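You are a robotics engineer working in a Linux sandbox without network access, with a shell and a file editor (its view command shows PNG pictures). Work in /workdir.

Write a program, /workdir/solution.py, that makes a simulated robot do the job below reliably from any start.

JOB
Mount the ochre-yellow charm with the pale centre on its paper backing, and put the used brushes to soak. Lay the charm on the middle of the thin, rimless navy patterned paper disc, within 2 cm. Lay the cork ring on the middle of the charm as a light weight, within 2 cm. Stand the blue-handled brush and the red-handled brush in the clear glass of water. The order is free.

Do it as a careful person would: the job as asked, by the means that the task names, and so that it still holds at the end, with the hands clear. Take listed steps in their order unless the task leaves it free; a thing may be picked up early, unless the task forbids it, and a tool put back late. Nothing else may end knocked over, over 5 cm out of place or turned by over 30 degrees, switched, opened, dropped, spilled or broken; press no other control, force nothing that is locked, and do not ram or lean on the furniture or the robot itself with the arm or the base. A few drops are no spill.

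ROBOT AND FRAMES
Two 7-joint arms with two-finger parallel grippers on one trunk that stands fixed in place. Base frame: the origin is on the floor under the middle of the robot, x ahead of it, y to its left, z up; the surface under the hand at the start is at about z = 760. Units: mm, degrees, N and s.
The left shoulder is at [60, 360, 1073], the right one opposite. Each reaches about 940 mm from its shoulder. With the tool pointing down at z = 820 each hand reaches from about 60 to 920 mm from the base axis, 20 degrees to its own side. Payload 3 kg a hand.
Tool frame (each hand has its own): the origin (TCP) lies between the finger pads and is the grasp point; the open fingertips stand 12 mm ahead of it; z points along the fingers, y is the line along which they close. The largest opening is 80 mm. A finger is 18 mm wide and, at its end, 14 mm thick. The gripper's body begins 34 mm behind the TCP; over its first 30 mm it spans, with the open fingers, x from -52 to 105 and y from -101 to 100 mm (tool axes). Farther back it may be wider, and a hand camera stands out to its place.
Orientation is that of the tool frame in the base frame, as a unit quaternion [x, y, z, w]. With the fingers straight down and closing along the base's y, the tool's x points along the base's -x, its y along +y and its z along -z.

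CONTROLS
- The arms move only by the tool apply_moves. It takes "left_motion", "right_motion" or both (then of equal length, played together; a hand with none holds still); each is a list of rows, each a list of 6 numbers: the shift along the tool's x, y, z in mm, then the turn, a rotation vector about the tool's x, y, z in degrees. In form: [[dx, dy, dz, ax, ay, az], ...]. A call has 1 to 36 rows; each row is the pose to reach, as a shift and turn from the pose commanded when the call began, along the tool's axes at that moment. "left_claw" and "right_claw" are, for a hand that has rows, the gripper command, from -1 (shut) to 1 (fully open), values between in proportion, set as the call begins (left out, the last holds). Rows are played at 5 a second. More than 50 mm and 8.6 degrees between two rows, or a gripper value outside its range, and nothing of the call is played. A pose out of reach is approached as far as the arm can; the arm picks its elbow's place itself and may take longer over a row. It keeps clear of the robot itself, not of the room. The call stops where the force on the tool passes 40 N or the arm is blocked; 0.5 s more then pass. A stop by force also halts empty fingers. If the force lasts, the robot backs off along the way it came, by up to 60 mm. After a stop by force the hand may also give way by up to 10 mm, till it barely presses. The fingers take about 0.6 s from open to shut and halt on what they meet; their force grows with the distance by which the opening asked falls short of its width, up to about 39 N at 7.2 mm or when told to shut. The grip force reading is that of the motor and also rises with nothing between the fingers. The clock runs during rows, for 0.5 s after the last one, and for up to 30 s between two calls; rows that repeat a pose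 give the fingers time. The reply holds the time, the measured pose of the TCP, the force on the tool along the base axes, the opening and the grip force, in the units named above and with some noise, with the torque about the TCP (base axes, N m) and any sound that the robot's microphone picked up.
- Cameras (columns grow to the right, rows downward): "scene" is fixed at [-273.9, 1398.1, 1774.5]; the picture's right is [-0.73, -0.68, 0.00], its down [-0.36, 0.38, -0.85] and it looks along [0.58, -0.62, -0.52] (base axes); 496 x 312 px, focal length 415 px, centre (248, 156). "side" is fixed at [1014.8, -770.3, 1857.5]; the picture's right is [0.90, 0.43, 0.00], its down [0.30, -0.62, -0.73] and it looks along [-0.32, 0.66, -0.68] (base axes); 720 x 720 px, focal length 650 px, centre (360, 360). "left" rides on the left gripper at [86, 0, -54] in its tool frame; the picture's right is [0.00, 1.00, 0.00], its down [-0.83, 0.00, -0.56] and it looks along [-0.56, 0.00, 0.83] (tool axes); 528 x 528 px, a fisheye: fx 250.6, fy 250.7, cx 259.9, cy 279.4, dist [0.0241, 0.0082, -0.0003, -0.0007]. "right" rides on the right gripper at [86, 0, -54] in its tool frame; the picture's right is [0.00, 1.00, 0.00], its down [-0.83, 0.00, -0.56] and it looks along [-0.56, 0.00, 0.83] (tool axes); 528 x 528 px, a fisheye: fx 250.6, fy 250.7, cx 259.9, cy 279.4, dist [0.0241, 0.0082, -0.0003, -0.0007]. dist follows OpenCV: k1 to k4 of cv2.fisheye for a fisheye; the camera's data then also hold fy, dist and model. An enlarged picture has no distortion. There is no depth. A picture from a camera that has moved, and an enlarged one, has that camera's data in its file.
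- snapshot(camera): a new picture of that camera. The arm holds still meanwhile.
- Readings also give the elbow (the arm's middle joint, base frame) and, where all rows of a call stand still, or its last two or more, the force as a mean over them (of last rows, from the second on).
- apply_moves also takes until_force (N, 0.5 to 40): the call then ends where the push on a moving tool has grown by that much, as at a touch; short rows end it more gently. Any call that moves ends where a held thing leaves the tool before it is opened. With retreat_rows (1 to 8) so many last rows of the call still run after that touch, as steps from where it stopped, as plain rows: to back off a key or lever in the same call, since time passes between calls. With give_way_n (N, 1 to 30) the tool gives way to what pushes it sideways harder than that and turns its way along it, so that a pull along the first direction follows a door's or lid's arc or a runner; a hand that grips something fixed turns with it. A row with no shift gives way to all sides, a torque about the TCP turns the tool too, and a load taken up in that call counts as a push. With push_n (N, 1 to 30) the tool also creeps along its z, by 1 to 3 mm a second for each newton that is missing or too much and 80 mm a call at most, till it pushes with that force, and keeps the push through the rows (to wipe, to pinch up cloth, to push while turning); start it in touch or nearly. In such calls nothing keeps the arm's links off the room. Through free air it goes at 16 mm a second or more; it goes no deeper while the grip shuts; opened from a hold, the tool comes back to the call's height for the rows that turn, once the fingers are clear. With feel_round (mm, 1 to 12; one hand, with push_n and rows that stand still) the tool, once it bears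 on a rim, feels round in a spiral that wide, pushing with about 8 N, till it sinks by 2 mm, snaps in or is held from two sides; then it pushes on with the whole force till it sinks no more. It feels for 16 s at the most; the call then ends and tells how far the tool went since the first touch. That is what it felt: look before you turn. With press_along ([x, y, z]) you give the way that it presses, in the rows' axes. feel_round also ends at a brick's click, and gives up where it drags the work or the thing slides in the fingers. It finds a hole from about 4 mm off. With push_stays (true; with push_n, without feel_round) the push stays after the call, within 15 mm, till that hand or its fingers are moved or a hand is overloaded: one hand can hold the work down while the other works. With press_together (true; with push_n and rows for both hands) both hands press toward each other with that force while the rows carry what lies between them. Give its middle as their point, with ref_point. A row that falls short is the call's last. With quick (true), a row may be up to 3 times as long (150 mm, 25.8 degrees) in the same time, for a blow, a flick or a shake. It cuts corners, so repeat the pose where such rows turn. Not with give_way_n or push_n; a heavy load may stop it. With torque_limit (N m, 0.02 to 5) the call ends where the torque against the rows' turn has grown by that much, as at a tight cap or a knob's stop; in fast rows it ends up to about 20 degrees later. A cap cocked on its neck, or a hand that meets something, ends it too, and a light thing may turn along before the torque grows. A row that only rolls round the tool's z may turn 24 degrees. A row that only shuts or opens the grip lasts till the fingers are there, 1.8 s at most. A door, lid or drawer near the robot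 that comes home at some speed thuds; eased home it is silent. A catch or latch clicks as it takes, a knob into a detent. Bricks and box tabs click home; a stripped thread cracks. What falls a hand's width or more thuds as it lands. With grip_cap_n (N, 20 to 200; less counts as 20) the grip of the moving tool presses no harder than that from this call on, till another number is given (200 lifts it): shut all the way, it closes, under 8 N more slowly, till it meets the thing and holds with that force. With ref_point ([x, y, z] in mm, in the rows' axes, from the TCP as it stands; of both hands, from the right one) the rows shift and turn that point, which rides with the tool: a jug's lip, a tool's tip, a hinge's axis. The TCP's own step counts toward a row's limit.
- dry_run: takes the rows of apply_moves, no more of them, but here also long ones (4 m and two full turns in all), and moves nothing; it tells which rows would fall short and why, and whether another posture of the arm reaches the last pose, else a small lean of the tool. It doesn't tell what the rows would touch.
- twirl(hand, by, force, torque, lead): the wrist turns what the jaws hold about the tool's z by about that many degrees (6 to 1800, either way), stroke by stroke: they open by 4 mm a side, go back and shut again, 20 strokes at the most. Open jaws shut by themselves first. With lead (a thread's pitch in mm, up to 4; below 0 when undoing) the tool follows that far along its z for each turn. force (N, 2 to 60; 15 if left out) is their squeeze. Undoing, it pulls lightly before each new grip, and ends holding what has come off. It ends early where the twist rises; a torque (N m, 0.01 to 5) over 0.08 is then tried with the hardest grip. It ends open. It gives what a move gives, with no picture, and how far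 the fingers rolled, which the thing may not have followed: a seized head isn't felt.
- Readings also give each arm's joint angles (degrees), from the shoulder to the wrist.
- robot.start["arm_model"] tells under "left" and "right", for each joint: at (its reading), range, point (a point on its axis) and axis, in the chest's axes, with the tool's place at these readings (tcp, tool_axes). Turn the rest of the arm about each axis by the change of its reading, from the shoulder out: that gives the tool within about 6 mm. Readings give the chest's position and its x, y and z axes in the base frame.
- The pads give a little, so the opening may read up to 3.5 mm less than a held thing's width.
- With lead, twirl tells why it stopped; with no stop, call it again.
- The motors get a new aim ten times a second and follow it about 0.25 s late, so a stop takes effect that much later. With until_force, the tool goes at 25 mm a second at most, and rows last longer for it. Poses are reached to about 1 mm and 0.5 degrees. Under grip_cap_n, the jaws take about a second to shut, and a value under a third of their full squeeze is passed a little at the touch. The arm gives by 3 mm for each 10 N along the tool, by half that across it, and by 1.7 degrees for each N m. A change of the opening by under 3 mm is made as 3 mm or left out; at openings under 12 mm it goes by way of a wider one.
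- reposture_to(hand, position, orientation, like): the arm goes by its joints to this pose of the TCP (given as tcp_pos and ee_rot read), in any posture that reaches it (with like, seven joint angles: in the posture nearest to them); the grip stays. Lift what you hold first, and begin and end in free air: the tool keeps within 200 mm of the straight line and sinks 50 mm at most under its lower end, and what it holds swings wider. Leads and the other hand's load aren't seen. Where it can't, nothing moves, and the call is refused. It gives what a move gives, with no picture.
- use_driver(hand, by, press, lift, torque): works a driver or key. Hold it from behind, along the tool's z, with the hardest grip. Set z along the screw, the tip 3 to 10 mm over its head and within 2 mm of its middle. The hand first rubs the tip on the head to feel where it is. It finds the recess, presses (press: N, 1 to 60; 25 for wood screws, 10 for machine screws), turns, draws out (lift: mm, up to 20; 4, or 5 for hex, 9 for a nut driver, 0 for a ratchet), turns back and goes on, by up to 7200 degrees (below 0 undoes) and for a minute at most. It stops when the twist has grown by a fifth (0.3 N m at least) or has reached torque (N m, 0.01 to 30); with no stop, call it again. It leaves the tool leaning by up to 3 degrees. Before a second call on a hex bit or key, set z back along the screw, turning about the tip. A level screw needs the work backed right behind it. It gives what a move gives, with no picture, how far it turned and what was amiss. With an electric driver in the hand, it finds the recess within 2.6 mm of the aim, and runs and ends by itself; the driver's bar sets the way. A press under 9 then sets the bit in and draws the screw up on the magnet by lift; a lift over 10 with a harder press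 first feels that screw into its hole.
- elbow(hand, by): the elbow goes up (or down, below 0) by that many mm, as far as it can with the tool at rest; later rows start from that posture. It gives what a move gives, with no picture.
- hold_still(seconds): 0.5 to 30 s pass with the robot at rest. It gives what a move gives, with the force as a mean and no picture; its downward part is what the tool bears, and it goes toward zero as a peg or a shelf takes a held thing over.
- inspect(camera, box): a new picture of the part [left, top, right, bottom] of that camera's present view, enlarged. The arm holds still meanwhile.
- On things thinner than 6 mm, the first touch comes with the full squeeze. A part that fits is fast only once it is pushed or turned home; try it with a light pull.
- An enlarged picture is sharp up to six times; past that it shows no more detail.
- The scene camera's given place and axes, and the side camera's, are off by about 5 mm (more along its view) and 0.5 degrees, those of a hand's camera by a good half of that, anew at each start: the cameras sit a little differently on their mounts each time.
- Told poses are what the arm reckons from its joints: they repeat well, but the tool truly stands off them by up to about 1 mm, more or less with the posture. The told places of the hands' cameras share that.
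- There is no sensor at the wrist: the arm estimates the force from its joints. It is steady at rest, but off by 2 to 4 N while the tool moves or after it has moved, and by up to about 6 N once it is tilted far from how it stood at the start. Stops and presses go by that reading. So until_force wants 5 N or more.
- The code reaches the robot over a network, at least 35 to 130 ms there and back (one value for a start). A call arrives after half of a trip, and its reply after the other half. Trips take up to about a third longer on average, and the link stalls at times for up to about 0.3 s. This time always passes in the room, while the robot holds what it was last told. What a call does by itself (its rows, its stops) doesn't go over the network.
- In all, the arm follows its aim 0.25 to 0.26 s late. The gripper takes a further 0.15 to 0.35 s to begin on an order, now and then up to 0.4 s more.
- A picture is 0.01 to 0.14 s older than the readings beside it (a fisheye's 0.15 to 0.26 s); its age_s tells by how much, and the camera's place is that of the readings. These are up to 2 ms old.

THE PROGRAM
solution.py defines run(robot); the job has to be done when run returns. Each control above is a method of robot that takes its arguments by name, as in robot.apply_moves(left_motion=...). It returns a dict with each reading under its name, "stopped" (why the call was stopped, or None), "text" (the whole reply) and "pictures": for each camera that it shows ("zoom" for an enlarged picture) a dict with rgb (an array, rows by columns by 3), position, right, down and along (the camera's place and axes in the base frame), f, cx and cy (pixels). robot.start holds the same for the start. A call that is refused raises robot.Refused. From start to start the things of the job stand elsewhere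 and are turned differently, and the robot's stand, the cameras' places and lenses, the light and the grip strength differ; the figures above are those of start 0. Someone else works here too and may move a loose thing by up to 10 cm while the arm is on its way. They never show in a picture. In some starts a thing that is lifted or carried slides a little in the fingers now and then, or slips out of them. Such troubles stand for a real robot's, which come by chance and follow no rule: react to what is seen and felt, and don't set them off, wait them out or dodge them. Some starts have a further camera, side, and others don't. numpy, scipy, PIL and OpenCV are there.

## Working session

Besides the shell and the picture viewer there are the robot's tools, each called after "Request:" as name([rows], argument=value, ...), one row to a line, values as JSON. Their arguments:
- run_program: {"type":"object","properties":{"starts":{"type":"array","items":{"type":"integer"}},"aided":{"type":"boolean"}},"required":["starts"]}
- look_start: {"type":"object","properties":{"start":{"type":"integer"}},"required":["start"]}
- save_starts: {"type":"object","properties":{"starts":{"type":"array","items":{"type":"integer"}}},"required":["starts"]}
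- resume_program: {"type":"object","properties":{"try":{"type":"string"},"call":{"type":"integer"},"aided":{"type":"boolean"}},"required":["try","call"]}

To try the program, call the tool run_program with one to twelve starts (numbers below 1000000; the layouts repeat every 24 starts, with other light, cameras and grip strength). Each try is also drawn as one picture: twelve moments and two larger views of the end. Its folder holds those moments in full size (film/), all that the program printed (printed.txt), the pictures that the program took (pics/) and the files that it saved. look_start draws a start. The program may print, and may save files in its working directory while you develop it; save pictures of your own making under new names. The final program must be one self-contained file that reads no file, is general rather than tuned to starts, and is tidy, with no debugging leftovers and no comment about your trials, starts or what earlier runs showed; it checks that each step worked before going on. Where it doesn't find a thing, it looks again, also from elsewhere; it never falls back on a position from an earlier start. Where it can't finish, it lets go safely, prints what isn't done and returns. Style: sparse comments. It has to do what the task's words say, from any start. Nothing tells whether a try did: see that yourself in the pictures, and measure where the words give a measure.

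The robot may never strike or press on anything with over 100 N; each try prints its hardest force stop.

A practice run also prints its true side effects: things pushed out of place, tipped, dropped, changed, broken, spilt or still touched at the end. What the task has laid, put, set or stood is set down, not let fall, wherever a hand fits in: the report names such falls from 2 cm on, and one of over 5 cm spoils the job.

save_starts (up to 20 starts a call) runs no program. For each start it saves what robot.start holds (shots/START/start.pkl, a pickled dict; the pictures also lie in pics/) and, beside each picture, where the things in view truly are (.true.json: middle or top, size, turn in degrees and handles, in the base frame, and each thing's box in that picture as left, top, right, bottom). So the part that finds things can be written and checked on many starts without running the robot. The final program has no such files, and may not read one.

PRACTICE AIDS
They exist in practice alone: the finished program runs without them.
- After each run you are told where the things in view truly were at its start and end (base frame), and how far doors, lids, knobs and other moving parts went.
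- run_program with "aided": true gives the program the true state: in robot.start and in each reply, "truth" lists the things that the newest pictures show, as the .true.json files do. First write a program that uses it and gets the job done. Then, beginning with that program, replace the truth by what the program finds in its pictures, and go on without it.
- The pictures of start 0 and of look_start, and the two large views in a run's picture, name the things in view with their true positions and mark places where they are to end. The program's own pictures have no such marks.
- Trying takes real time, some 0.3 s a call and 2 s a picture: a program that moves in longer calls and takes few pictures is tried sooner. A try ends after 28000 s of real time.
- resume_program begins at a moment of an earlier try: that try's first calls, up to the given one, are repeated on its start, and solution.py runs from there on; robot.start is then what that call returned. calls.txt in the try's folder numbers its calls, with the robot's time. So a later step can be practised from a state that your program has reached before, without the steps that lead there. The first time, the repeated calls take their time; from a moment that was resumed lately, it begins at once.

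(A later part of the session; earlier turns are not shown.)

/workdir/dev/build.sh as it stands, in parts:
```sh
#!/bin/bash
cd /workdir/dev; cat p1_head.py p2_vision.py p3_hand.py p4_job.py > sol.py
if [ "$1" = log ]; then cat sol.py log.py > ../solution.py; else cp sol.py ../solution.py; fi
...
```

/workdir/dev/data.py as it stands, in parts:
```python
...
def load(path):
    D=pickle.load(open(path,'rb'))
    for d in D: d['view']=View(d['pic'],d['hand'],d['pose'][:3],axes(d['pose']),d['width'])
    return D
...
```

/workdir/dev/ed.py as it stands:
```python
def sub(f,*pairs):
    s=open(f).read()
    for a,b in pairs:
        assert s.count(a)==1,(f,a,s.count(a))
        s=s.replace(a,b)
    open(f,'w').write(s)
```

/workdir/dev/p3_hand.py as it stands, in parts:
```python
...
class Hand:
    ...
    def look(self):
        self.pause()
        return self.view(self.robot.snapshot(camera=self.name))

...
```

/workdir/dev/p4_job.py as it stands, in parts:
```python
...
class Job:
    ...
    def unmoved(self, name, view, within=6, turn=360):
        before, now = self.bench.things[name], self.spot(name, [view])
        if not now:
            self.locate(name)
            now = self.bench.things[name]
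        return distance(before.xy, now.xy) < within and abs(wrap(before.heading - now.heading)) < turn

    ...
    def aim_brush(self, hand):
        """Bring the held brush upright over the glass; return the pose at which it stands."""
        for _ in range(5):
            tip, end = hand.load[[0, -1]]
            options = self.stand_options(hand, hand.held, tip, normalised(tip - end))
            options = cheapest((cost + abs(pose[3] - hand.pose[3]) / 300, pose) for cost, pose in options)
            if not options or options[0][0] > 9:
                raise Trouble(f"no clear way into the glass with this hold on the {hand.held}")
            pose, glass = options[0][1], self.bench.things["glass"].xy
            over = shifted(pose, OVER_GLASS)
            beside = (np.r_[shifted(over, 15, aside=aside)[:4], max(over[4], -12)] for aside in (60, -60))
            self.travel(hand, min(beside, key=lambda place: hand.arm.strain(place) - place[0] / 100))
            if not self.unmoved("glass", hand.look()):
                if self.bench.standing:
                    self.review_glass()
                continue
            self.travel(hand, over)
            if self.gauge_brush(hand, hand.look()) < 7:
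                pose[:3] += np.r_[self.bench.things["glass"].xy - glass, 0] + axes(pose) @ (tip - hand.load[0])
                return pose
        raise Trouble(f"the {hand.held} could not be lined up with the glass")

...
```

```bash
cd /workdir/dev; python3 - <<'E'
from ed import sub
sub('p4_job.py',
('''        for _ in range(5):
            tip, end = hand.load[[0, -1]]''','''        for slack in range(7, 17, 2):
            tip, end = hand.load[[0, -1]]'''),
('''if not self.unmoved("glass", hand.look()):''','''if not self.unmoved("glass", hand.look(), slack):'''))
E
cat p1_head.py p3_hand.py
```

```text
"""Lay the ochre charm on its navy disc and the cork ring on the charm; stand two brushes in the glass.

A pose is [x, y, z, yaw, tilt]. The fingers always close level; the hand camera lies opposite the yaw's
heading, and a positive tilt points the fingers toward the camera's side.
"""

import re
from collections import Counter, namedtuple
from copy import copy
from itertools import combinations, product

import cv2
import numpy as np
from scipy import ndimage
from scipy.optimize import least_squares
from scipy.spatial import cKDTree
from scipy.spatial.transform import Rotation

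TABLE = 760.0
AREA = (180.0, -620.0), (1060.0, 700.0)
WORK_RADIUS = 1000.0
MAP_CELL = 3.0
BRUSH, HEAD = 180.0, 45.0
TAPER = (4, 21), (7.4, 8.55)  # distances behind a brush's collar, and its handle's thickness there
FLOOR, RIM = 6.0, 85.0
RADIUS = {"disc": 19.0, "charm": 19.0, "ring": 30.0, "glass": 37.0}
HEIGHT = {"disc": 0.5, "charm": 8.0, "ring": 12.0, "glass": RIM}
BASE = {"charm": "disc", "ring": "charm"}
BRUSHES = "blue brush", "red brush"

Thing = namedtuple("Thing", "xy heading foot score")
Grip = namedtuple("Grip", "opening release force widths lift")

GRIPS = {"charm": Grip(56, 52, 30, (32, 41), 1.5), "ring": Grip(80, 74, 25, (53, 63), 2.5),
         **dict.fromkeys(BRUSHES, Grip(26, 22, 200, (2, 12), 0.6))}
HOVER = 100.0       # over a thing, for the first close look
OVER_GLASS = 105.0  # a brush's tip over the glass's floor, before it goes in
HOLD = 120.0        # from a brush's tip to the fingers
LEAN = 68.0         # of a brush from level, as it is stood in the glass
CENTRED = 8.0       # a thing laid farther off than this is laid again
TRIES = 7

# Poses of the left hand; the right hand's are their mirror images.
REST = 400, 560, 1080, 20, 20
SURVEY = ((520, 400, 1060, 0, 25), (720, 380, 1060, 40, 10), (740, 130, 1040, -50, 10),
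          (790, 80, 1030, -185, 25), (560, 60, 1060, -150, 25), (430, 170, 1040, -80, 30))

WRIST = 207.0       # behind the TCP
# The gripper's body, the box on its back, the camera with its stalk, and the flange, in the tool frame.
PALM = (-21, -34), (0, -34), (21, -34), (-26, -56), (26, -56), (-31, -80), (31, -80), (-31, -105), (31, -105)
SPINE = (-37, -45), (-53, -45), (-53, -65), (-53, -84), (50, -80), (73, -62), (93, -50), (110, -64), (100, -86)
BODY = np.array([(x, y, z) for y in range(-102, 103, 12) for x, z in PALM]
                + [(x, y, z) for y in (-17, 0, 17) for x, z in SPINE]
                + [(48 * np.cos(a), 48 * np.sin(a), z) for a in np.arange(0, 6.2, 0.4) for z in (-115, -140, -165)])


class Trouble(Exception):
    """A step did not go as it should."""


# Geometry

def unit(degrees):
    return np.array([np.cos(np.radians(degrees)), np.sin(np.radians(degrees))])


def heading(vector):
    return float(np.degrees(np.arctan2(vector[1], vector[0])))


def wrap(degrees, about=0.0):
    return (degrees - about + 180.0) % 360.0 - 180.0 + about


def distance(a, b):
    return float(np.hypot(a[0] - b[0], a[1] - b[1]))


def normalised(vectors):
    return vectors / np.linalg.norm(vectors, axis=-1, keepdims=True)


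def axes(pose):
    (cy, sy), (ct, st) = unit(pose[3]), unit(pose[4])
    return np.array([[-cy, -sy, 0], [-sy, cy, 0], [0, 0, -1]]) @ np.array([[ct, 0, st], [0, 1, 0], [-st, 0, ct]])


def shifted(pose, up=0.0, ahead=0.0, aside=0.0):
    return pose + np.r_[ahead * unit(pose[3]) + aside * unit(pose[3] + 90), up, 0, 0]


def fingertip_depth(tilt):
    return float(abs(unit(tilt)) @ [12.0, 7.0])


# Moving

class Arm:
    """The arm's kinematics with the elbow kept up, to tell easy poses from strained ones."""

    def __init__(self, start, name):
        model, chest, frame = start["arm_model"][name], np.array(start["chest position"]), np.array(start["chest axes"])
        self.home, self.limits = np.array(model["at"]), np.array(model["range"])
        self.points, self.axes = chest + model["point"] @ frame, normalised(model["axis"] @ frame)
        self.tcp, self.tool = chest + model["tcp"] @ frame, (model["tool_axes"] @ frame).T
        self.shoulder = self.points[0]

    def bearing(self, place):
        return heading(place[:2] - self.shoulder[:2])

    def chain(self, joints):
        rot, shift, points, spindles = np.eye(3), np.zeros(3), [], []
        for point, axis, turn in zip(self.points, self.axes, np.radians(joints - self.home)):
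            points.append(rot @ point + shift)
            spindles.append(rot @ axis)
            rot = rot @ cv2.Rodrigues(axis * turn)[0]
            shift = points[-1] - rot @ point
        return np.array(points), np.array(spindles), rot @ self.tcp + shift, rot @ self.tool

    def solve(self, pose):
        goal, joints = axes(pose), self.home.copy()
        if np.linalg.norm(pose[:3] - WRIST * goal[:, 2] - self.shoulder) > 815:
            return None
        swing = self.bearing(pose) - self.bearing(self.tcp)
        joints[0] += swing * self.axes[0, 2]
        joints[6] += (pose[3] - heading(-self.tool[:, 0]) - swing) * self.axes[6, 2]
        for _ in range(20):
            points, spindles, tcp, tool = self.chain(joints)
            error = np.r_[(pose[:3] - tcp) / 300, cv2.Rodrigues(goal @ tool.T)[0].ravel()]
            if np.linalg.norm(error) < 0.003:
                return joints
            jacobian = np.c_[np.cross(spindles, tcp - points) / 300, spindles].T * [1, 1, 0, 1, 1, 1, 1]
            step = np.degrees(jacobian.T @ np.linalg.solve(jacobian @ jacobian.T + 3e-4 * np.eye(6), error))
            joints += step * min(1, 25 / abs(step).max())
        return None

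    def strain(self, pose):
        joints = self.solve(pose)
        if joints is None:
            return np.inf
        margins = np.minimum(joints - self.limits[:, 0], self.limits[:, 1] - joints)
        if margins.min() < 0:
            return np.inf
        return float(3 * np.exp(-margins / 12).sum() + 2 * ramp(joints[3], 130, 165) + 2 * ramp(joints[3], 55, 28)
                     + ramp(abs(joints[4]), 90, 150) + 2 * ramp(joints[5], 35, -10))


class Hand:
    """One hand with its camera. While it holds a thing, load is that thing's outline in the tool frame."""

    def __init__(self, robot, name):
        self.robot, self.name = robot, name
        self.side = 1 if name == "left" else -1
        self.arm = Arm(robot.start, name)
        self.rest = self.mirrored(REST)
        self.mount = np.zeros(7)
        self.held, self.load, self.grasp_tilt, self.grasp_width = None, None, 0.0, 0.0
        self.pose = np.zeros(5)
        self.note(robot.start)

    def mirrored(self, pose):
        return np.multiply(pose, [1.0, self.side, 1.0, self.side, 1.0])

    def note(self, reply):
        self.pos = np.array(reply[self.name + "_tcp_pos"], float)
        self.rot = Rotation.from_quat(reply[self.name + "_ee_rot"]).as_matrix()
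        self.width, self.joints = reply[self.name + "_grip_width"], np.array(reply[self.name + "_joint angles"])
        yaw = wrap(heading(self.rot[:, 1]) - 90, self.pose[3])
        self.pose = np.r_[self.pos, yaw, heading([-self.rot[2, 2], self.rot[2, 0]])]
        return reply["stopped"]

    def pose_at(self, place, yaw, tilt):
        """A pose whose yaw is taken the way round that the wrist allows."""
        place = np.array(place, float)
        return np.r_[place, wrap(yaw, self.arm.bearing(place) - 45 * self.side), tilt]

    def effort(self, pose):
        return self.arm.strain(pose) + 2 * ramp(-self.side * pose[1], 0, 400)

    def row(self, pose):
        turn = Rotation.from_matrix(self.rot.T @ axes(pose)).as_rotvec(degrees=True)
        return np.r_[self.rot.T @ (pose[:3] - self.pos), turn].tolist()

    def play(self, rows, opening=None, **options):
        if opening is not None:
            options[self.name + "_claw"] = opening / 40.0 - 1
        return self.note(self.robot.apply_moves(**{self.name + "_motion": rows}, **options))

    def glide(self, goal, step, **options):
        way = goal - self.pose
        count = int(1.5 * max(np.linalg.norm(way[:3]) / step, np.hypot(*way[3:]) / 7.0)) + 2
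        share = np.minimum(np.arange(1, count + 2) / count, 1)
        poses = self.pose + np.outer(share ** 2 * (3 - 2 * share), way)
        for part in np.array_split(poses, (len(poses) + 23) // 24):
            stopped = self.play([self.row(pose) for pose in part], **options)
            if stopped:
                return stopped
            if np.linalg.norm(self.row(part[-1])[:3]) > 12 or np.linalg.norm(self.row(part[-1])[3:]) > 4:
                raise Trouble(f"the {self.name} arm fell short of a pose")
        return None

    def move(self, goal, step=None, **options):
        stopped = self.glide(goal, step or (22.0 if self.held else 36.0), **options)
        self.check_hold()
        if stopped:
            raise Trouble(stopped)

    def lower(self, goal, step=8.0, forces=(8, 10)):
        """Move gently; tell whether the way was free. One stop alone may be the force estimate's drift."""
        for force in forces:
            stopped = self.glide(goal, step, until_force=force)
            self.check_hold()
            if not stopped:
                return True
        return False

    def touch_down(self, pose):
        """Go down until the hand or its load bears; tell how far above the pose that is."""
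        if self.lower(shifted(pose, 6)):
            for force in (5, 7):
                self.lower(shifted(pose, -12), 1.4, (force,))
                if self.pos[2] < pose[2] + 2.5:
                    break
        return self.pos[2] - pose[2]

    def pause(self, seconds=0.5):
        self.note(self.robot.hold_still(seconds=seconds))

    def grip(self, opening, **options):
        self.play([[0.0] * 6] * 3, opening, **options)
        for _ in range(4):
            before = self.width
            self.pause()
            if abs(self.width - before) < 0.5:
                break

    def holds(self):
        return self.held is not None and self.width > max(1.0, self.grasp_width - 8)

    def check_hold(self):
        if self.held and not self.holds():
            raise Trouble(f"the {self.held} slipped out of the fingers")

    def let_go(self, opening):
        self.grip(opening)
        self.held = self.load = None

    def reaches(self, poses):
        rows = [np.zeros(6)]
        for a, b in zip([self.pose, *poses], poses):
            for pose in np.linspace(a, b, 2 + int(abs(b[3] - a[3]) / 30))[1:]:
                row = np.array(self.row(pose))
                long_way = np.r_[row[:3], row[3:] - 360 * normalised(row[3:] + 1e-9)]
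                rows.append(min(row, long_way, key=lambda r: np.linalg.norm(r - rows[-1])))
        try:
            text = self.robot.dry_run(**{self.name + "_motion": np.array(rows[1:]).tolist()})["text"]
        except self.robot.Refused:
            return False
        short = re.findall(r"short by ([\d.]+) mm and ([\d.]+) degrees", text)
        return "fall short" not in text or (bool(short) and np.array(short, float).max() <= 2)

    def twisted(self):
        return abs(self.joints[2]) > 60

    def unwind(self):
        """Take up the resting pose with the elbow up; the hand has to be high and empty."""
        self.note(self.robot.reposture_to(hand=self.name, position=self.rest[:3].tolist(),
                                          orientation=Rotation.from_matrix(axes(self.rest)).as_quat().tolist(),
                                          like=self.arm.solve(self.rest).tolist()))
        self.pose[3] = wrap(self.pose[3], self.rest[3])

    def view(self, reply):
        return View(reply["pictures"][self.name], self.name, self.pos, self.rot, self.width, self.mount, self.load)

    def look(self):
        self.pause()
        return self.view(self.robot.snapshot(camera=self.name))

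    def outline(self, pose, opening):
        """Points on the fingers and the load, and on the bulkier parts behind them."""
        rot = axes(pose)
        fingers = [(x, s * (opening / 2 + out), z) for x, s in product((-9, 9), (-1, 1))
                   for out, z in ((0, 12), (14, 12), (15, -2), (26, -20))]
        if self.held:
            fingers = np.vstack([fingers, self.load])
        outward = np.r_[unit(self.arm.bearing(pose)), 0]
        across = normalised(np.cross(rot[:, 2], outward))
        wrist = pose[:3] - WRIST * rot[:, 2] - [0, 0, 55]
        forearm = [wrist - back * np.cross(across, rot[:, 2]) + off * across
                   for back, off in product((30, 60, 90, 120), range(-90, 91, 30))]
        return pose[:3] + fingers @ rot.T, np.vstack([pose[:3] + BODY @ rot.T, forearm])
```

```bash
cd /workdir/dev; cat p2_vision.py; cat build.sh; cat log.py
```

```text
# Seeing

def level(low, high, z, cell=1.0):
    x, y = np.meshgrid(np.arange(low[0], high[0], cell), np.arange(low[1], high[1], cell), indexing="ij")
    return np.stack([x, y, np.full(x.shape, z)], -1).astype(np.float32)


def blur(image, sigma):
    return cv2.GaussianBlur(image.astype(np.float32), (0, 0), sigma)


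def ramp(value, zero, one):
    return np.clip((value - zero) / (one - zero), 0.0, 1.0)


def summit(score, at):
    """Sub-cell place and sharpness of a peak."""
    around = np.pad(score, 1, mode="edge")[at[0]:at[0] + 3, at[1]:at[1] + 3]
    before, after = np.array([around[0, 1], around[1, 0]]), np.array([around[2, 1], around[1, 2]])
    bend = np.maximum(2 * around[1, 1] - before - after, 1e-6)
    return at + np.clip((after - before) / (2 * bend), -0.5, 0.5), bend


def best_cell(score):
    return np.array(np.unravel_index(np.argmax(score), score.shape))


class View:
    """A hand camera's fisheye picture. Its tones are log brightness, redness and yellowness against the table."""

    def __init__(self, picture, name, pos, rot, width, mount, load=None):
        self.name = name
        self.rgb = np.asarray(picture["rgb"], np.float32)
        self.told = np.array(picture["position"], float), np.array([picture[k] for k in ("right", "down", "along")])
        self.focal = np.float32([picture["f"], picture["fy"]])
        self.centre = np.float32([picture["cx"], picture["cy"]])
        self.lens = np.float32([*picture["dist"][::-1], 1.0])
        self.remount(mount)
        self.clear = self.unhidden(pos, rot, width, load)
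        colours, seen = self.sample(self.rgb, level((400, -500), (900, 550), TABLE, 8))
        colours = colours[seen] if seen.sum() > 100 else self.rgb[self.clear > 0]
        order = np.argsort(colours.sum(1))
        logs = np.log(self.rgb / (colours[order[len(order) * 2 // 5:len(order) * 4 // 5]].mean(0) + 1) + 0.08)
        self.tones = np.dstack([logs.mean(-1), logs[..., 0] - logs[..., 1], logs[..., 1] - logs[..., 2]])

    def remount(self, mount):
        eye, rot = self.told
        self.eye = np.float32(eye + mount[:3] @ rot - [0, 0, mount[6]])
        self.rot = np.float32(Rotation.from_rotvec(mount[3:6], degrees=True).as_matrix() @ rot)

    def pixels(self, points):
        ray = (np.float32(points) - self.eye) @ self.rot.T
        side = np.hypot(ray[..., 0], ray[..., 1]) + 1e-6
        angle = np.minimum(np.arctan2(side, ray[..., 2]), 1.6)
        bent = angle * np.polyval(self.lens, angle * angle)
        return ray[..., :2] * (bent / side)[..., None] * self.focal + self.centre

    def unhidden(self, pos, rot, width, load):
        mask = np.zeros(self.rgb.shape[:2], np.uint8)
        cv2.circle(mask, tuple(int(c) for c in self.centre), int(1.15 * self.focal[0]), 1, -1)
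        half = width / 2
        boxes = [((-21, 21), (y, y + 20), (-110, -34)) for y in range(-100, 100, 20)]
        for s in (-1, 1):
            boxes += [((-10, 10), (s * half, s * (half + 15)), (-10, 13)),
                      ((-11, 11), (s * (half + 4), s * (half + 27)), (-36, -10))]
        for part in [np.array(list(product(*box))) for box in boxes] + ([] if load is None else [load]):
            cv2.fillConvexPoly(mask, cv2.convexHull(self.pixels(pos + part @ rot.T).astype(np.int32)), 0)
        return cv2.erode(mask, np.ones((13, 13), np.uint8), borderValue=0)

    def sample(self, image, points):
        at = self.pixels(points)
        return cv2.remap(image, at, None, cv2.INTER_LINEAR), cv2.remap(self.clear, at, None, cv2.INTER_NEAREST) > 0

    def at(self, points):
        return self.sample(self.tones, points)

    def steepness(self, points):
        ray = self.eye - points
        return ray[..., 2] / np.linalg.norm(ray, axis=-1)


def table_matches(views):
    """Places where two views show the same patch of table."""
    cell, half, reach = 1.5, 14, 13
    grid = level(*AREA, TABLE, cell)
    flats = []
    for view in views:
        tones, seen = view.at(grid)
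        usable = ndimage.minimum_filter(seen, 2 * (half + reach) + 1, mode="constant") & (view.steepness(grid) > 0.62)
        flats.append((blur(tones[..., 0], 0.8) - blur(tones[..., 0], 5), usable))
    for (a, (first, in_first)), (b, (second, in_second)) in combinations(enumerate(flats), 2):
        for i, j in np.argwhere((in_first & in_second)[::30, ::30]) * 30:
            wide = half + reach
            score = cv2.matchTemplate(second[i - wide:i + wide + 1, j - wide:j + wide + 1],
                                      first[i - half:i + half + 1, j - half:j + half + 1], cv2.TM_CCOEFF_NORMED)
            if score.max() > 0.8:
                peak, bend = summit(score, best_cell(score))
                places = grid[i, j], grid[i, j] + [*(peak - reach) * cell, 0]
                yield (a, b), places, np.sqrt(np.minimum(bend / 0.15, 1))


def calibrate(views):
    """For each hand: its camera's shift and turn on the mount, and how far the table lies above TABLE."""
    matches = list(table_matches(views))
    fit = np.zeros(13)
    if len(matches) > 60:
        index, places, weight = map(np.array, zip(*matches))
        eyes, rots = (np.array([v.told[k] for v in views])[index] for k in (0, 1))
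        hand = np.array([int(v.name == "right") for v in views])[index]
        rays = np.einsum("nkij,nkj->nki", rots, places - eyes)
        spread = np.array([3, 3, 5, 0.3, 0.3, 0.3] * 2 + [3])

        def misfit(x):
            mounts = x[:12].reshape(2, 6)
            turned = Rotation.from_rotvec(mounts[:, 3:], degrees=True).as_matrix()[hand] @ rots
            eye = eyes + np.einsum("nki,nkij->nkj", mounts[hand, :3], rots)
            ray = np.einsum("nki,nkij->nkj", rays, turned)
            hit = eye[..., :2] + ray[..., :2] * (TABLE + x[12] - eye[..., 2:]) / ray[..., 2:]
            return np.r_[((hit[:, 0] - hit[:, 1]) * weight).ravel(), 0.5 * x / spread]

        for loss, scale in (("soft_l1", 2.0), ("cauchy", 0.7)):
            fit = least_squares(misfit, fit, loss=loss, f_scale=scale, x_scale=spread).x
    return {"left": np.r_[fit[:6], fit[12]], "right": fit[6:]}


def surface_seen(views, height):
    """For each view: where others agree that it shows a surface at this height, and where it looks at all."""
    grid = level(*AREA, TABLE + height, MAP_CELL / 2)
    detail, power, paper, covered = [], [], [], []
    for view in views:
        tones, seen = view.at(grid)
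        detail.append(blur(tones, 1.2) - blur(tones, 4))
        power.append(blur((detail[-1] ** 2).sum(-1), 3.5)[::2, ::2] + 1e-5)
        paper.append((power[-1] < 0.02 ** 2) & (tones[::2, ::2, 0] > 0.1))
        covered.append((seen & (view.steepness(grid) > 0.5))[::2, ::2])
    votes = np.zeros(np.shape(covered), int)
    for a, b in combinations(range(len(views)), 2):
        if distance(views[a].eye, views[b].eye) > 90:
            alike = 2 * blur((detail[a] * detail[b]).sum(-1), 3.5)[::2, ::2] / (power[a] + power[b])
            votes[[a, b]] += ((alike > 0.75) | (paper[a] & paper[b])) & covered[a] & covered[b]
    return votes >= 2, np.array(covered)


def largest_part(mask):
    parts, _ = ndimage.label(ndimage.binary_opening(mask, iterations=3))
    return parts == np.bincount(parts[parts > 0], minlength=1).argmax()


def table_top(seen):
    """The table from a little behind its near edge on."""
    cells = np.argwhere(largest_part(seen))
    top = cv2.fillConvexPoly(np.zeros(seen.shape, np.uint8), cv2.convexHull(np.int32(cells[:, ::-1])), 1)
    return ndimage.minimum_filter(np.maximum.accumulate(top), (33, 9)) > 0


def map_table(views):
    """Where the table is bare, and the heights left when every line of sight to it is carved away."""
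    through, covered = surface_seen(views, 0)
    top = table_top(through.sum(0) >= 3)
    light, _, yellow = np.moveaxis(blur(flatten(views, level(*AREA, TABLE, MAP_CELL))[0], 1.7), -1, 0)
    flat = blur(through.sum(0) / np.maximum(covered.sum(0), 3), 1.5) > 0.6
    paper = ndimage.binary_opening((light > 0.1) & (yellow < -0.06), iterations=3)
    bare = largest_part(flat & (light > -0.42) & ~paper)
    through |= surface_seen(views, 5)[0] | surface_seen(views, 11)[0]
    states = np.uint8(covered & top) * (1 + np.uint8(through))
    grid = level(*AREA, 0, MAP_CELL)[..., :2]
    heights = np.zeros(top.shape)
    for height in range(5, 111, 5):
        free, blocked = 0, 0
        for view, state in zip(views, states):
            spot = view.eye[:2] + (grid - view.eye[:2]) / (1 - height / (view.eye[2] - TABLE))
            at = np.float32((spot - AREA[0]) / MAP_CELL)[..., ::-1].copy()
            behind = cv2.remap(np.ascontiguousarray(state), at, None, cv2.INTER_NEAREST)
            free, blocked = free + (behind == 2), blocked + (behind == 1)
        heights[(blocked >= 2) & (blocked > 6 * free) & (heights >= height - 40)] = height
    return bare, ndimage.grey_opening(heights * top, 3)


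def flatten(views, grid):
    """The views laid over each other on a plane: tones, edge directions (as doubled angles) and cover."""
    tones, edges, total = 0, 0, 0
    for view in views:
        flat, seen = view.at(grid)
        weight = seen * np.maximum(view.steepness(grid), 0.2) ** 4
        across, along = np.gradient(blur(flat, 0.8) * np.float32([1, 1.5, 1.5]), axis=(0, 1))
        strength = (across ** 2 + along ** 2).sum(-1) + 0.012 ** 2
        edges = edges + weight * ((across + 1j * along) ** 2).sum(-1) / strength
        tones, total = tones + flat * weight[..., None], total + weight
    return tones / (total[..., None] + 1e-9), edges / (total + 1e-9), total > 0


def offsets(radius, cell):
    steps = np.arange(-int(radius / cell) - 3, int(radius / cell) + 4) * cell
    return steps[:, None] + 1j * steps


def filtered(image, kernel):
    return cv2.filter2D(np.float32(image), -1, np.float32(kernel), borderType=cv2.BORDER_CONSTANT)


def band_mean(image, inner, outer, cell):
    radius = abs(offsets(outer, cell))
    band = (radius >= inner) & (radius <= outer)
    return filtered(image, band / band.sum())


def roundness(edges, radius, cell):
    """For each place, the share of a circle round it that edges follow."""
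    spoke = offsets(radius, cell)
    band = np.exp(-0.5 * ((abs(spoke) - radius) / (0.8 * cell)) ** 2)
    kernel = band / band.sum() * np.exp(2j * np.angle(spoke))
    return filtered(edges.real, kernel.real) + filtered(edges.imag, kernel.imag)


def paint(name, tones):
    light, red, yellow = np.moveaxis(tones, -1, 0)
    if name == "charm":
        return ramp(yellow - red, 0.03, 0.12) * ramp(yellow, 0.08, 0.18)
    if name == "disc":
        return ramp(light, -0.05, -0.25) * ramp(yellow, -0.02, -0.07) * ramp(abs(red + 0.08), 0.15, 0.09)
    if name == "red brush":
        return ramp(red - np.maximum(yellow, 0), 0.14, 0.28)
    return ramp(red, -0.13, -0.25) * ramp(yellow, -0.08, -0.16)


def brass(tones):
    return ramp(tones[..., 2], 0.14, 0.3)


def charm_score(tones, edges, cell):
    ochre, yellow = paint("charm", tones), tones[..., 2]
    paler = band_mean(yellow, 12, 17, cell) - band_mean(yellow, 0, 6, cell)
    return (roundness(edges, 17.8, cell) * ramp(band_mean(ochre, 12, 17, cell), 0.3, 0.65)
            * ramp(paler, 0.04, 0.14) * ramp(band_mean(ochre, 21, 27, cell), 0.9, 0.7))


def disc_score(tones, edges, cell):
    tones = blur(tones, 1.2 / cell)
    navy, yellow = paint("disc", tones), tones[..., 2]
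    share = np.minimum(band_mean(navy, 0, 12, cell), band_mean(navy, 12, 18, cell))
    return roundness(edges, 19.3, cell) * ramp(share, 0.12, 0.35) * ramp(band_mean(yellow, 0, 14, cell), -0.24, -0.18)


def ring_score(tones, edges, cell):
    _, red, yellow = np.moveaxis(tones, -1, 0)
    cork = ramp(yellow, 0.13, 0.22) * ramp(red, 0.03, 0.09)
    return ((0.6 * roundness(edges, 29.5, cell) + 0.4 * roundness(edges, 14.3, cell))
            * ramp(band_mean(cork, 17, 28, cell), 0.5, 0.8) * ramp(band_mean(cork, 36, 42, cell), 0.9, 0.6))


def glass_score(tones, edges, cell):
    """The water's outline, as far as no brush covers it."""
    light, red, yellow = np.moveaxis(tones, -1, 0)
    brushes = np.maximum.reduce([paint(name, tones) for name in BRUSHES] + [ramp(yellow, 0.25, 0.4)]) > 0.4
    plain = ~ndimage.binary_dilation(brushes, iterations=round(3 / cell))

    def mean(tone, inner, outer):
        return band_mean(tone * plain, inner, outer, cell) / np.maximum(band_mean(plain, inner, outer, cell), 0.5)

    grey = ramp(np.hypot(red + 0.05, yellow + 0.03), 0.2, 0.12)
    darker, cooler = (mean(tone, 37, 48) - mean(tone, 0, 30) for tone in (light, np.clip(red, -0.1, 0.06)))
    return (roundness(edges * plain, 31.5, cell) / np.maximum(band_mean(plain, 30, 33, cell), 0.7)
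            * ramp(mean(grey, 10, 30), 0.3, 0.5) * ramp(darker, 0.55, 0.35) * ramp(cooler, -0.005, 0.03))


# name: score, height of the circle that it goes by, least score
ROUND = {"charm": (charm_score, 7.5, 0.5), "disc": (disc_score, 0.5, 0.45),
         "ring": (ring_score, 11.0, 0.5), "glass": (glass_score, 55.0, 0.45)}


def window(near, reach):
    return AREA if near is None else (near[:2] - reach, near[:2] + reach)


def find_round(name, views, near=None, foot=0.0):
    score_of, height, least = ROUND[name]
    cell = 1.5 if near is None else 1.0
    grid = level(*window(near, 160), TABLE + foot + height, cell)
    tones, edges, _ = flatten(views, grid)
    score = score_of(tones, edges, cell) * (np.hypot(grid[..., 0], grid[..., 1]) < WORK_RADIUS)
    if score.max() < least:
        return None
    xy = grid[0, 0, :2] + summit(score, best_cell(score))[0] * cell
    return Thing(xy, eyelet_heading(views, xy) if name == "charm" else 0.0, foot, float(score.max()))


def find_ring(views, near, charm):
    """The ring may lie on the table, on the charm or partly on it, which shows in how large it looks."""
    def merit(ring):
        on_charm = charm and distance(ring.xy, charm.xy) < 12
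        return ring.score + 0.06 * (ring.foot == (HEIGHT["charm"] if on_charm else 0))

    found = (find_round("ring", views, near, foot) for foot in np.linspace(0, HEIGHT["charm"], 3))
    return max(filter(None, found), key=merit, default=None)


def radii_seen(view, grid, xy, height):
    """How far from a place the lines of sight to the grid pass, at a height over the table."""
    share = (view.eye[2] - TABLE - height) / (view.eye[2] - grid[..., 2:])
    return np.linalg.norm(view.eye[:2] + (grid[..., :2] - view.eye[:2]) * share - xy, axis=-1)


def find_peeping(name, view, top, xy):
    """The middle of a round thing of which a crescent shows beside the thing on top of it."""
    grid = level(*window(xy, 75), TABLE + ROUND[name][1])
    tones, edges, shown = flatten([view], grid)
    radii = np.minimum(*(radii_seen(view, grid, xy, height) for height in (HEIGHT[name], HEIGHT[name] + HEIGHT[top])))
    shown &= radii > RADIUS[top] + 2
    rim, least = (18, 0.78) if name == "charm" else (19, 0.6)
    painted = paint(name, blur(tones, 1.2))
    coloured = band_mean(painted * shown, 10, 18, 1) / np.maximum(band_mean(shown, 10, 18, 1), 0.2)
    score = (roundness(edges * shown, rim, 1) / np.maximum(band_mean(shown, rim - 1, rim + 1, 1), 0.4)
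             * ramp(coloured, 0.1, 0.3) * (radii > 11) * (radii < RADIUS[top] + rim))
    return grid[tuple(best_cell(score))][:2] if score.max() > least else None


def shows_pale_centre(view, xy):
    """Whether the hole of the ring shows the charm's pale centre near its own middle."""
    grid = level(*window(xy, 14), TABLE + HEIGHT["charm"])
    tones, shown = view.at(grid)
    for height in (HEIGHT["charm"], HEIGHT["charm"] + HEIGHT["ring"]):
        shown &= radii_seen(view, grid, xy, height) < 12
    spots, yellow = grid[shown][:, :2] - xy, tones[shown][:, 2]
    if len(spots) < 100:
        return False
    centres = np.array(list(product(range(-12, 13), repeat=2)))
    fits = np.corrcoef(yellow, np.maximum(np.linalg.norm(spots - centres[:, None], axis=-1), 5))[0, 1:]
    return fits.max() > 0.82 and np.linalg.norm(centres[fits.argmax()]) < CENTRED


def eyelet_heading(views, xy):
    angles = np.arange(0, 360, 3)
    spokes = xy + unit(angles).T[:, None] * np.arange(25.0, 35.0)[:, None]
    tones = flatten(views, np.dstack([spokes, np.full(spokes.shape[:2], TABLE + 3)]))[0]
    dark = np.mean(-tones[..., 0] - np.maximum(tones[..., 2] - 0.1, 0), axis=1)
    narrow, wide = (ndimage.gaussian_filter1d(dark, s, mode="wrap") for s in (1.5, 6))
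    return float(angles[np.argmax(narrow - wide)])


def brush_on_line(name, views, middle, way):
    """The brush that best explains the colours along a line on the table."""
    along, across = np.arange(-200.0, 201.0), np.arange(-12.0, 13.0)
    spots = middle + along[:, None, None] * way + across[:, None] * [-way[1], way[0]]
    tones, _, seen = flatten(views, np.dstack([spots, np.full(spots.shape[:2], TABLE + 4)]))
    core, rim = abs(across) <= 3, abs(across) >= 10
    coloured = paint(name, tones)
    handle = coloured[:, core].max(1) - coloured[:, rim].mean(1)
    head = brass(tones)[:, core].max(1)
    known = seen[:, core].all(1)
    fits = []
    for sign, collar in product((1, -1), along[60:-60]):
        on = (along - collar) * sign
        in_handle, in_head = (on < 0) & (on >= HEAD - BRUSH), (on >= 0) & (on < HEAD)
        fit = ((handle - 0.5) * known)[in_handle].sum() + ((head - 0.5) * known)[in_head].sum()
        fits.append((fit, sign, collar, handle[in_handle].mean() * ramp(head[in_head].mean(), 0.1, 0.4)))
    _, sign, collar, score = max(fits)
    return Thing(middle + way * (collar - sign * (BRUSH / 2 - HEAD)), heading(way * sign), 0.0, float(score))


def find_brush(name, views, near=None):
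    grid = level(*window(near, 220), TABLE + 4, 1.5 if near is None else 1.0)
    mask = paint(name, flatten(views, grid)[0]) > 0.5
    spots, parts = grid[mask][:, :2], ndimage.label(ndimage.binary_dilation(mask))[0][mask]
    found = []
    for part in np.flatnonzero(np.bincount(parts) > 50):
        own = spots[parts == part]
        for _ in range(3):
            middle = own.mean(0)
            normal, way = np.linalg.eigh(np.cov(own.T))[1].T
            close = (abs((spots - middle) @ normal) < 6) & (abs((spots - middle) @ way) < 110)
            own = spots[close] if close.sum() > 50 else own
        found.append(brush_on_line(name, views, middle, way))
    return max((f for f in found if f.score > 0.6), key=lambda f: f.score, default=None)


def find_standing(name, views, glass):
    """Tip and end of a brush that stands in the glass on its bristles."""
    feet = np.array([(x, y, FLOOR + 2) for x, y in product(range(-25, 26, 5), repeat=2) if np.hypot(x, y) < 28])
    rims = np.array([(*r * unit(a), RIM) for r in (29, 21, 12) for a in range(0, 360, 90 // r)])
    ways = normalised((rims[:, None] - feet).reshape(-1, 3))
    tips = np.tile(feet, (len(rims), 1)) + [*glass, TABLE]
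    along = np.arange(66, BRUSH + 24, 4)
    points = tips[:, None] + ways[:, None] * along[:, None]
    shown, seen = map(np.array, zip(*(view.sample(blur(ndimage.maximum_filter(paint(name, view.tones), 3), 1), points)
                                      for view in views)))
    handle = seen & (along < BRUSH)
    best = np.argmax(((shown - 0.3) * handle - 0.6 * shown * (seen & ~handle)).sum((0, 2)))
    match = (shown * handle)[:, best].sum(1) / np.maximum(handle[:, best].sum(1), 8)
    return (tips[best], tips[best] + BRUSH * ways[best]) if match.min() > 0.65 else None


def handle_widths(colours, painted, across):
    contrast = (np.gradient(colours, axis=1) ** 2).sum(-1) + 1e-6
    edges = []
    for rough in (across[painted.argmax(1)], across[-1 - painted[:, ::-1].argmax(1)]):
        weight = contrast * (abs(across - rough[:, None]) < 1.5)
        edges.append(weight @ across / weight.sum(1))
    return edges[1] - edges[0]


def find_held_brush(name, view, pivot, way, side):
    """Tip and direction of a brush in the pads. A slide shows at its collar, a turn in how thick its handle looks."""
    along, across = np.arange(15.0, 170.0, 0.5), np.arange(-12.0, 12.1, 0.2)
    for tolerance in (0.05, 0.02, 0.03, 0.05):
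        line = pivot + along[:, None] * way
        strip = line[:, None] + across[:, None] * side
        painted = paint(name, view.at(strip)[0]) > 0.5
        handle = painted[:, abs(across) <= 3].any(1)
        collar = np.argmax(np.cumsum(handle - 0.5))
        behind = along[collar] - along
        belly = handle & (behind > 3) & (behind < 40)
        if belly.sum() < 40:
            return None
        belly &= ~painted[:, abs(across) > 8].any(1)
        widths = handle_widths(view.sample(view.rgb, strip)[0], painted, across)
        scale = np.median((widths / np.interp(behind, *TAPER))[belly]) if belly.sum() > 20 else 1.0
        if abs(scale - 1) < tolerance:
            return line[collar] + HEAD * way, way
        way = normalised(view.eye + (line[belly].mean(0) - view.eye) / max(scale, 0.5) - pivot)
    return None


#!/bin/bash
cd /workdir/dev; cat p1_head.py p2_vision.py p3_hand.py p4_job.py > sol.py
if [ "$1" = log ]; then cat sol.py log.py > ../solution.py; else cp sol.py ../solution.py; fi
python3 -c "import sol"


# ---- development logging ----
import pickle, time as _time
np.set_printoptions(suppress=True, precision=1, linewidth=220)
_N = {'charm': 'ochre-inked charm', 'disc': 'navy backing disc', 'ring': 'cork ring', 'glass': 'rinsing glass', 'blue brush': 'flat glue brush', 'red brush': 'paint brush'}
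_F = open('log.txt', 'w'); _print = print
def print(*a):
    _print(*a, file=_F)
    if not str(a[0]).startswith((' ', 'plan', 'survey', 'standing', 'cpu', '!!')): _print(*a)
_T, _D, _last = {}, [], {}
class _Proxy:
    def __init__(s, r): s._r = r; s.start = r.start; s.Refused = r.Refused; s.n = 0
    def __getattr__(s, k):
        def f(**kw):
            r = getattr(s._r, k)(**kw); s.n += 1; _last['n'] = s.n
            if k == 'dry_run' and 'short' in r['text']: print('   dry', r['text'][:230])
            if k in ('elbow', 'reposture_to'): print('  ', k, r[kw['hand'] + '_joint angles'])
            if k == 'apply_moves':
                ex = [l for l in r['text'].split('\n') if not l.startswith(('left', 'right', 'chest', 't:')) and 'as much as was asked' not in l]
                if ex: print('!! ', s.n, ex)
            if k == 'snapshot':
                for t in r.get('truth', []): _T[t['name']] = t
            return r
        return f
def _wrap(cls, name, after):
    old = getattr(cls, name)
    def new(self, *a, **k):
        r = old(self, *a, **k); after(self, r, *a, **k); return r
    new.__name__ = name
    setattr(cls, name, new)
def _tr(n):
    t = _T.get(_N[n]); return '' if not t else f"true {t['centre']} yaw {t['yaw']} tilt {t.get('tilt')}"
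def _look(h, v):
    _D.append(dict(hand=h.name, pose=h.pose.copy(), pos=h.pos, rot=h.rot, width=h.width, mount=h.mount, held=h.held, load=None if h.load is None else h.load.copy(), call=_last['n'], truth=dict(_T)))
    print('  look', len(_D) - 1, h.held or '', _tr(h.held) if h.held else '')
_wrap(Hand, 'look', _look)
_wrap(Hand, 'glide', lambda h, r, g, step, **k: print('   ', _last['n'], h.name, g, 'err', h.pose - g, 'w', h.width, h.joints.round().astype(int), 'STOP' if r else ''))
_wrap(Hand, 'grip', lambda h, r, o, **k: print('  grip', o, h.width))
_wrap(Hand, 'touch_down', lambda h, r, p: print('  touch', h.held, round(r, 1)))
_wrap(Job, 'spot', lambda j, r, n, *a, **k: print('  spot', n, r and (r.xy, round(r.heading), r.foot, round(r.score, 2)), _tr(n)))
_wrap(Job, 'survey', lambda j, r: print('survey', round(j.table, 1), {n: (t.xy, round(t.heading), round(t.score, 2)) for n, t in j.bench.things.items()}))
_wrap(Job, 'survey', lambda j, r: pickle.dump({h.name: h.mount for h in j.hands}, open('mounts.pkl', 'wb')))
_wrap(Job, 'first_in_reach', lambda j, r, o: print('plan', r[0].name, r[1], r[2]))
_wrap(Job, 'review_glass', lambda j, r: print('standing', j.bench.standing))
def _g(j, r, h, v):
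    t = _T.get(_N[h.held]); m = h.pos + h.rot @ h.load.mean(0); w = h.rot @ normalised(h.load[0] - h.load[-1])
    print('  gauge', round(r, 1), h.load[0], round(heading((h.load[0] - h.load[-1])[::2]), 1), *(('err', m - t['centre'], round(abs(np.degrees(np.arcsin(w[2]))) - t['tilt'], 1)) if t else ()))
_wrap(Job, 'gauge_brush', _g)
_run = run
def run(robot):
    t = _time.process_time()
    try: _run(_Proxy(robot))
    finally:
        pickle.dump(_D, open('looks.pkl', 'wb')); print('cpu', round(_time.process_time() - t)); _F.close()
```

```bash
cd /workdir/dev; ./build.sh log
```

```text
(no output)
```

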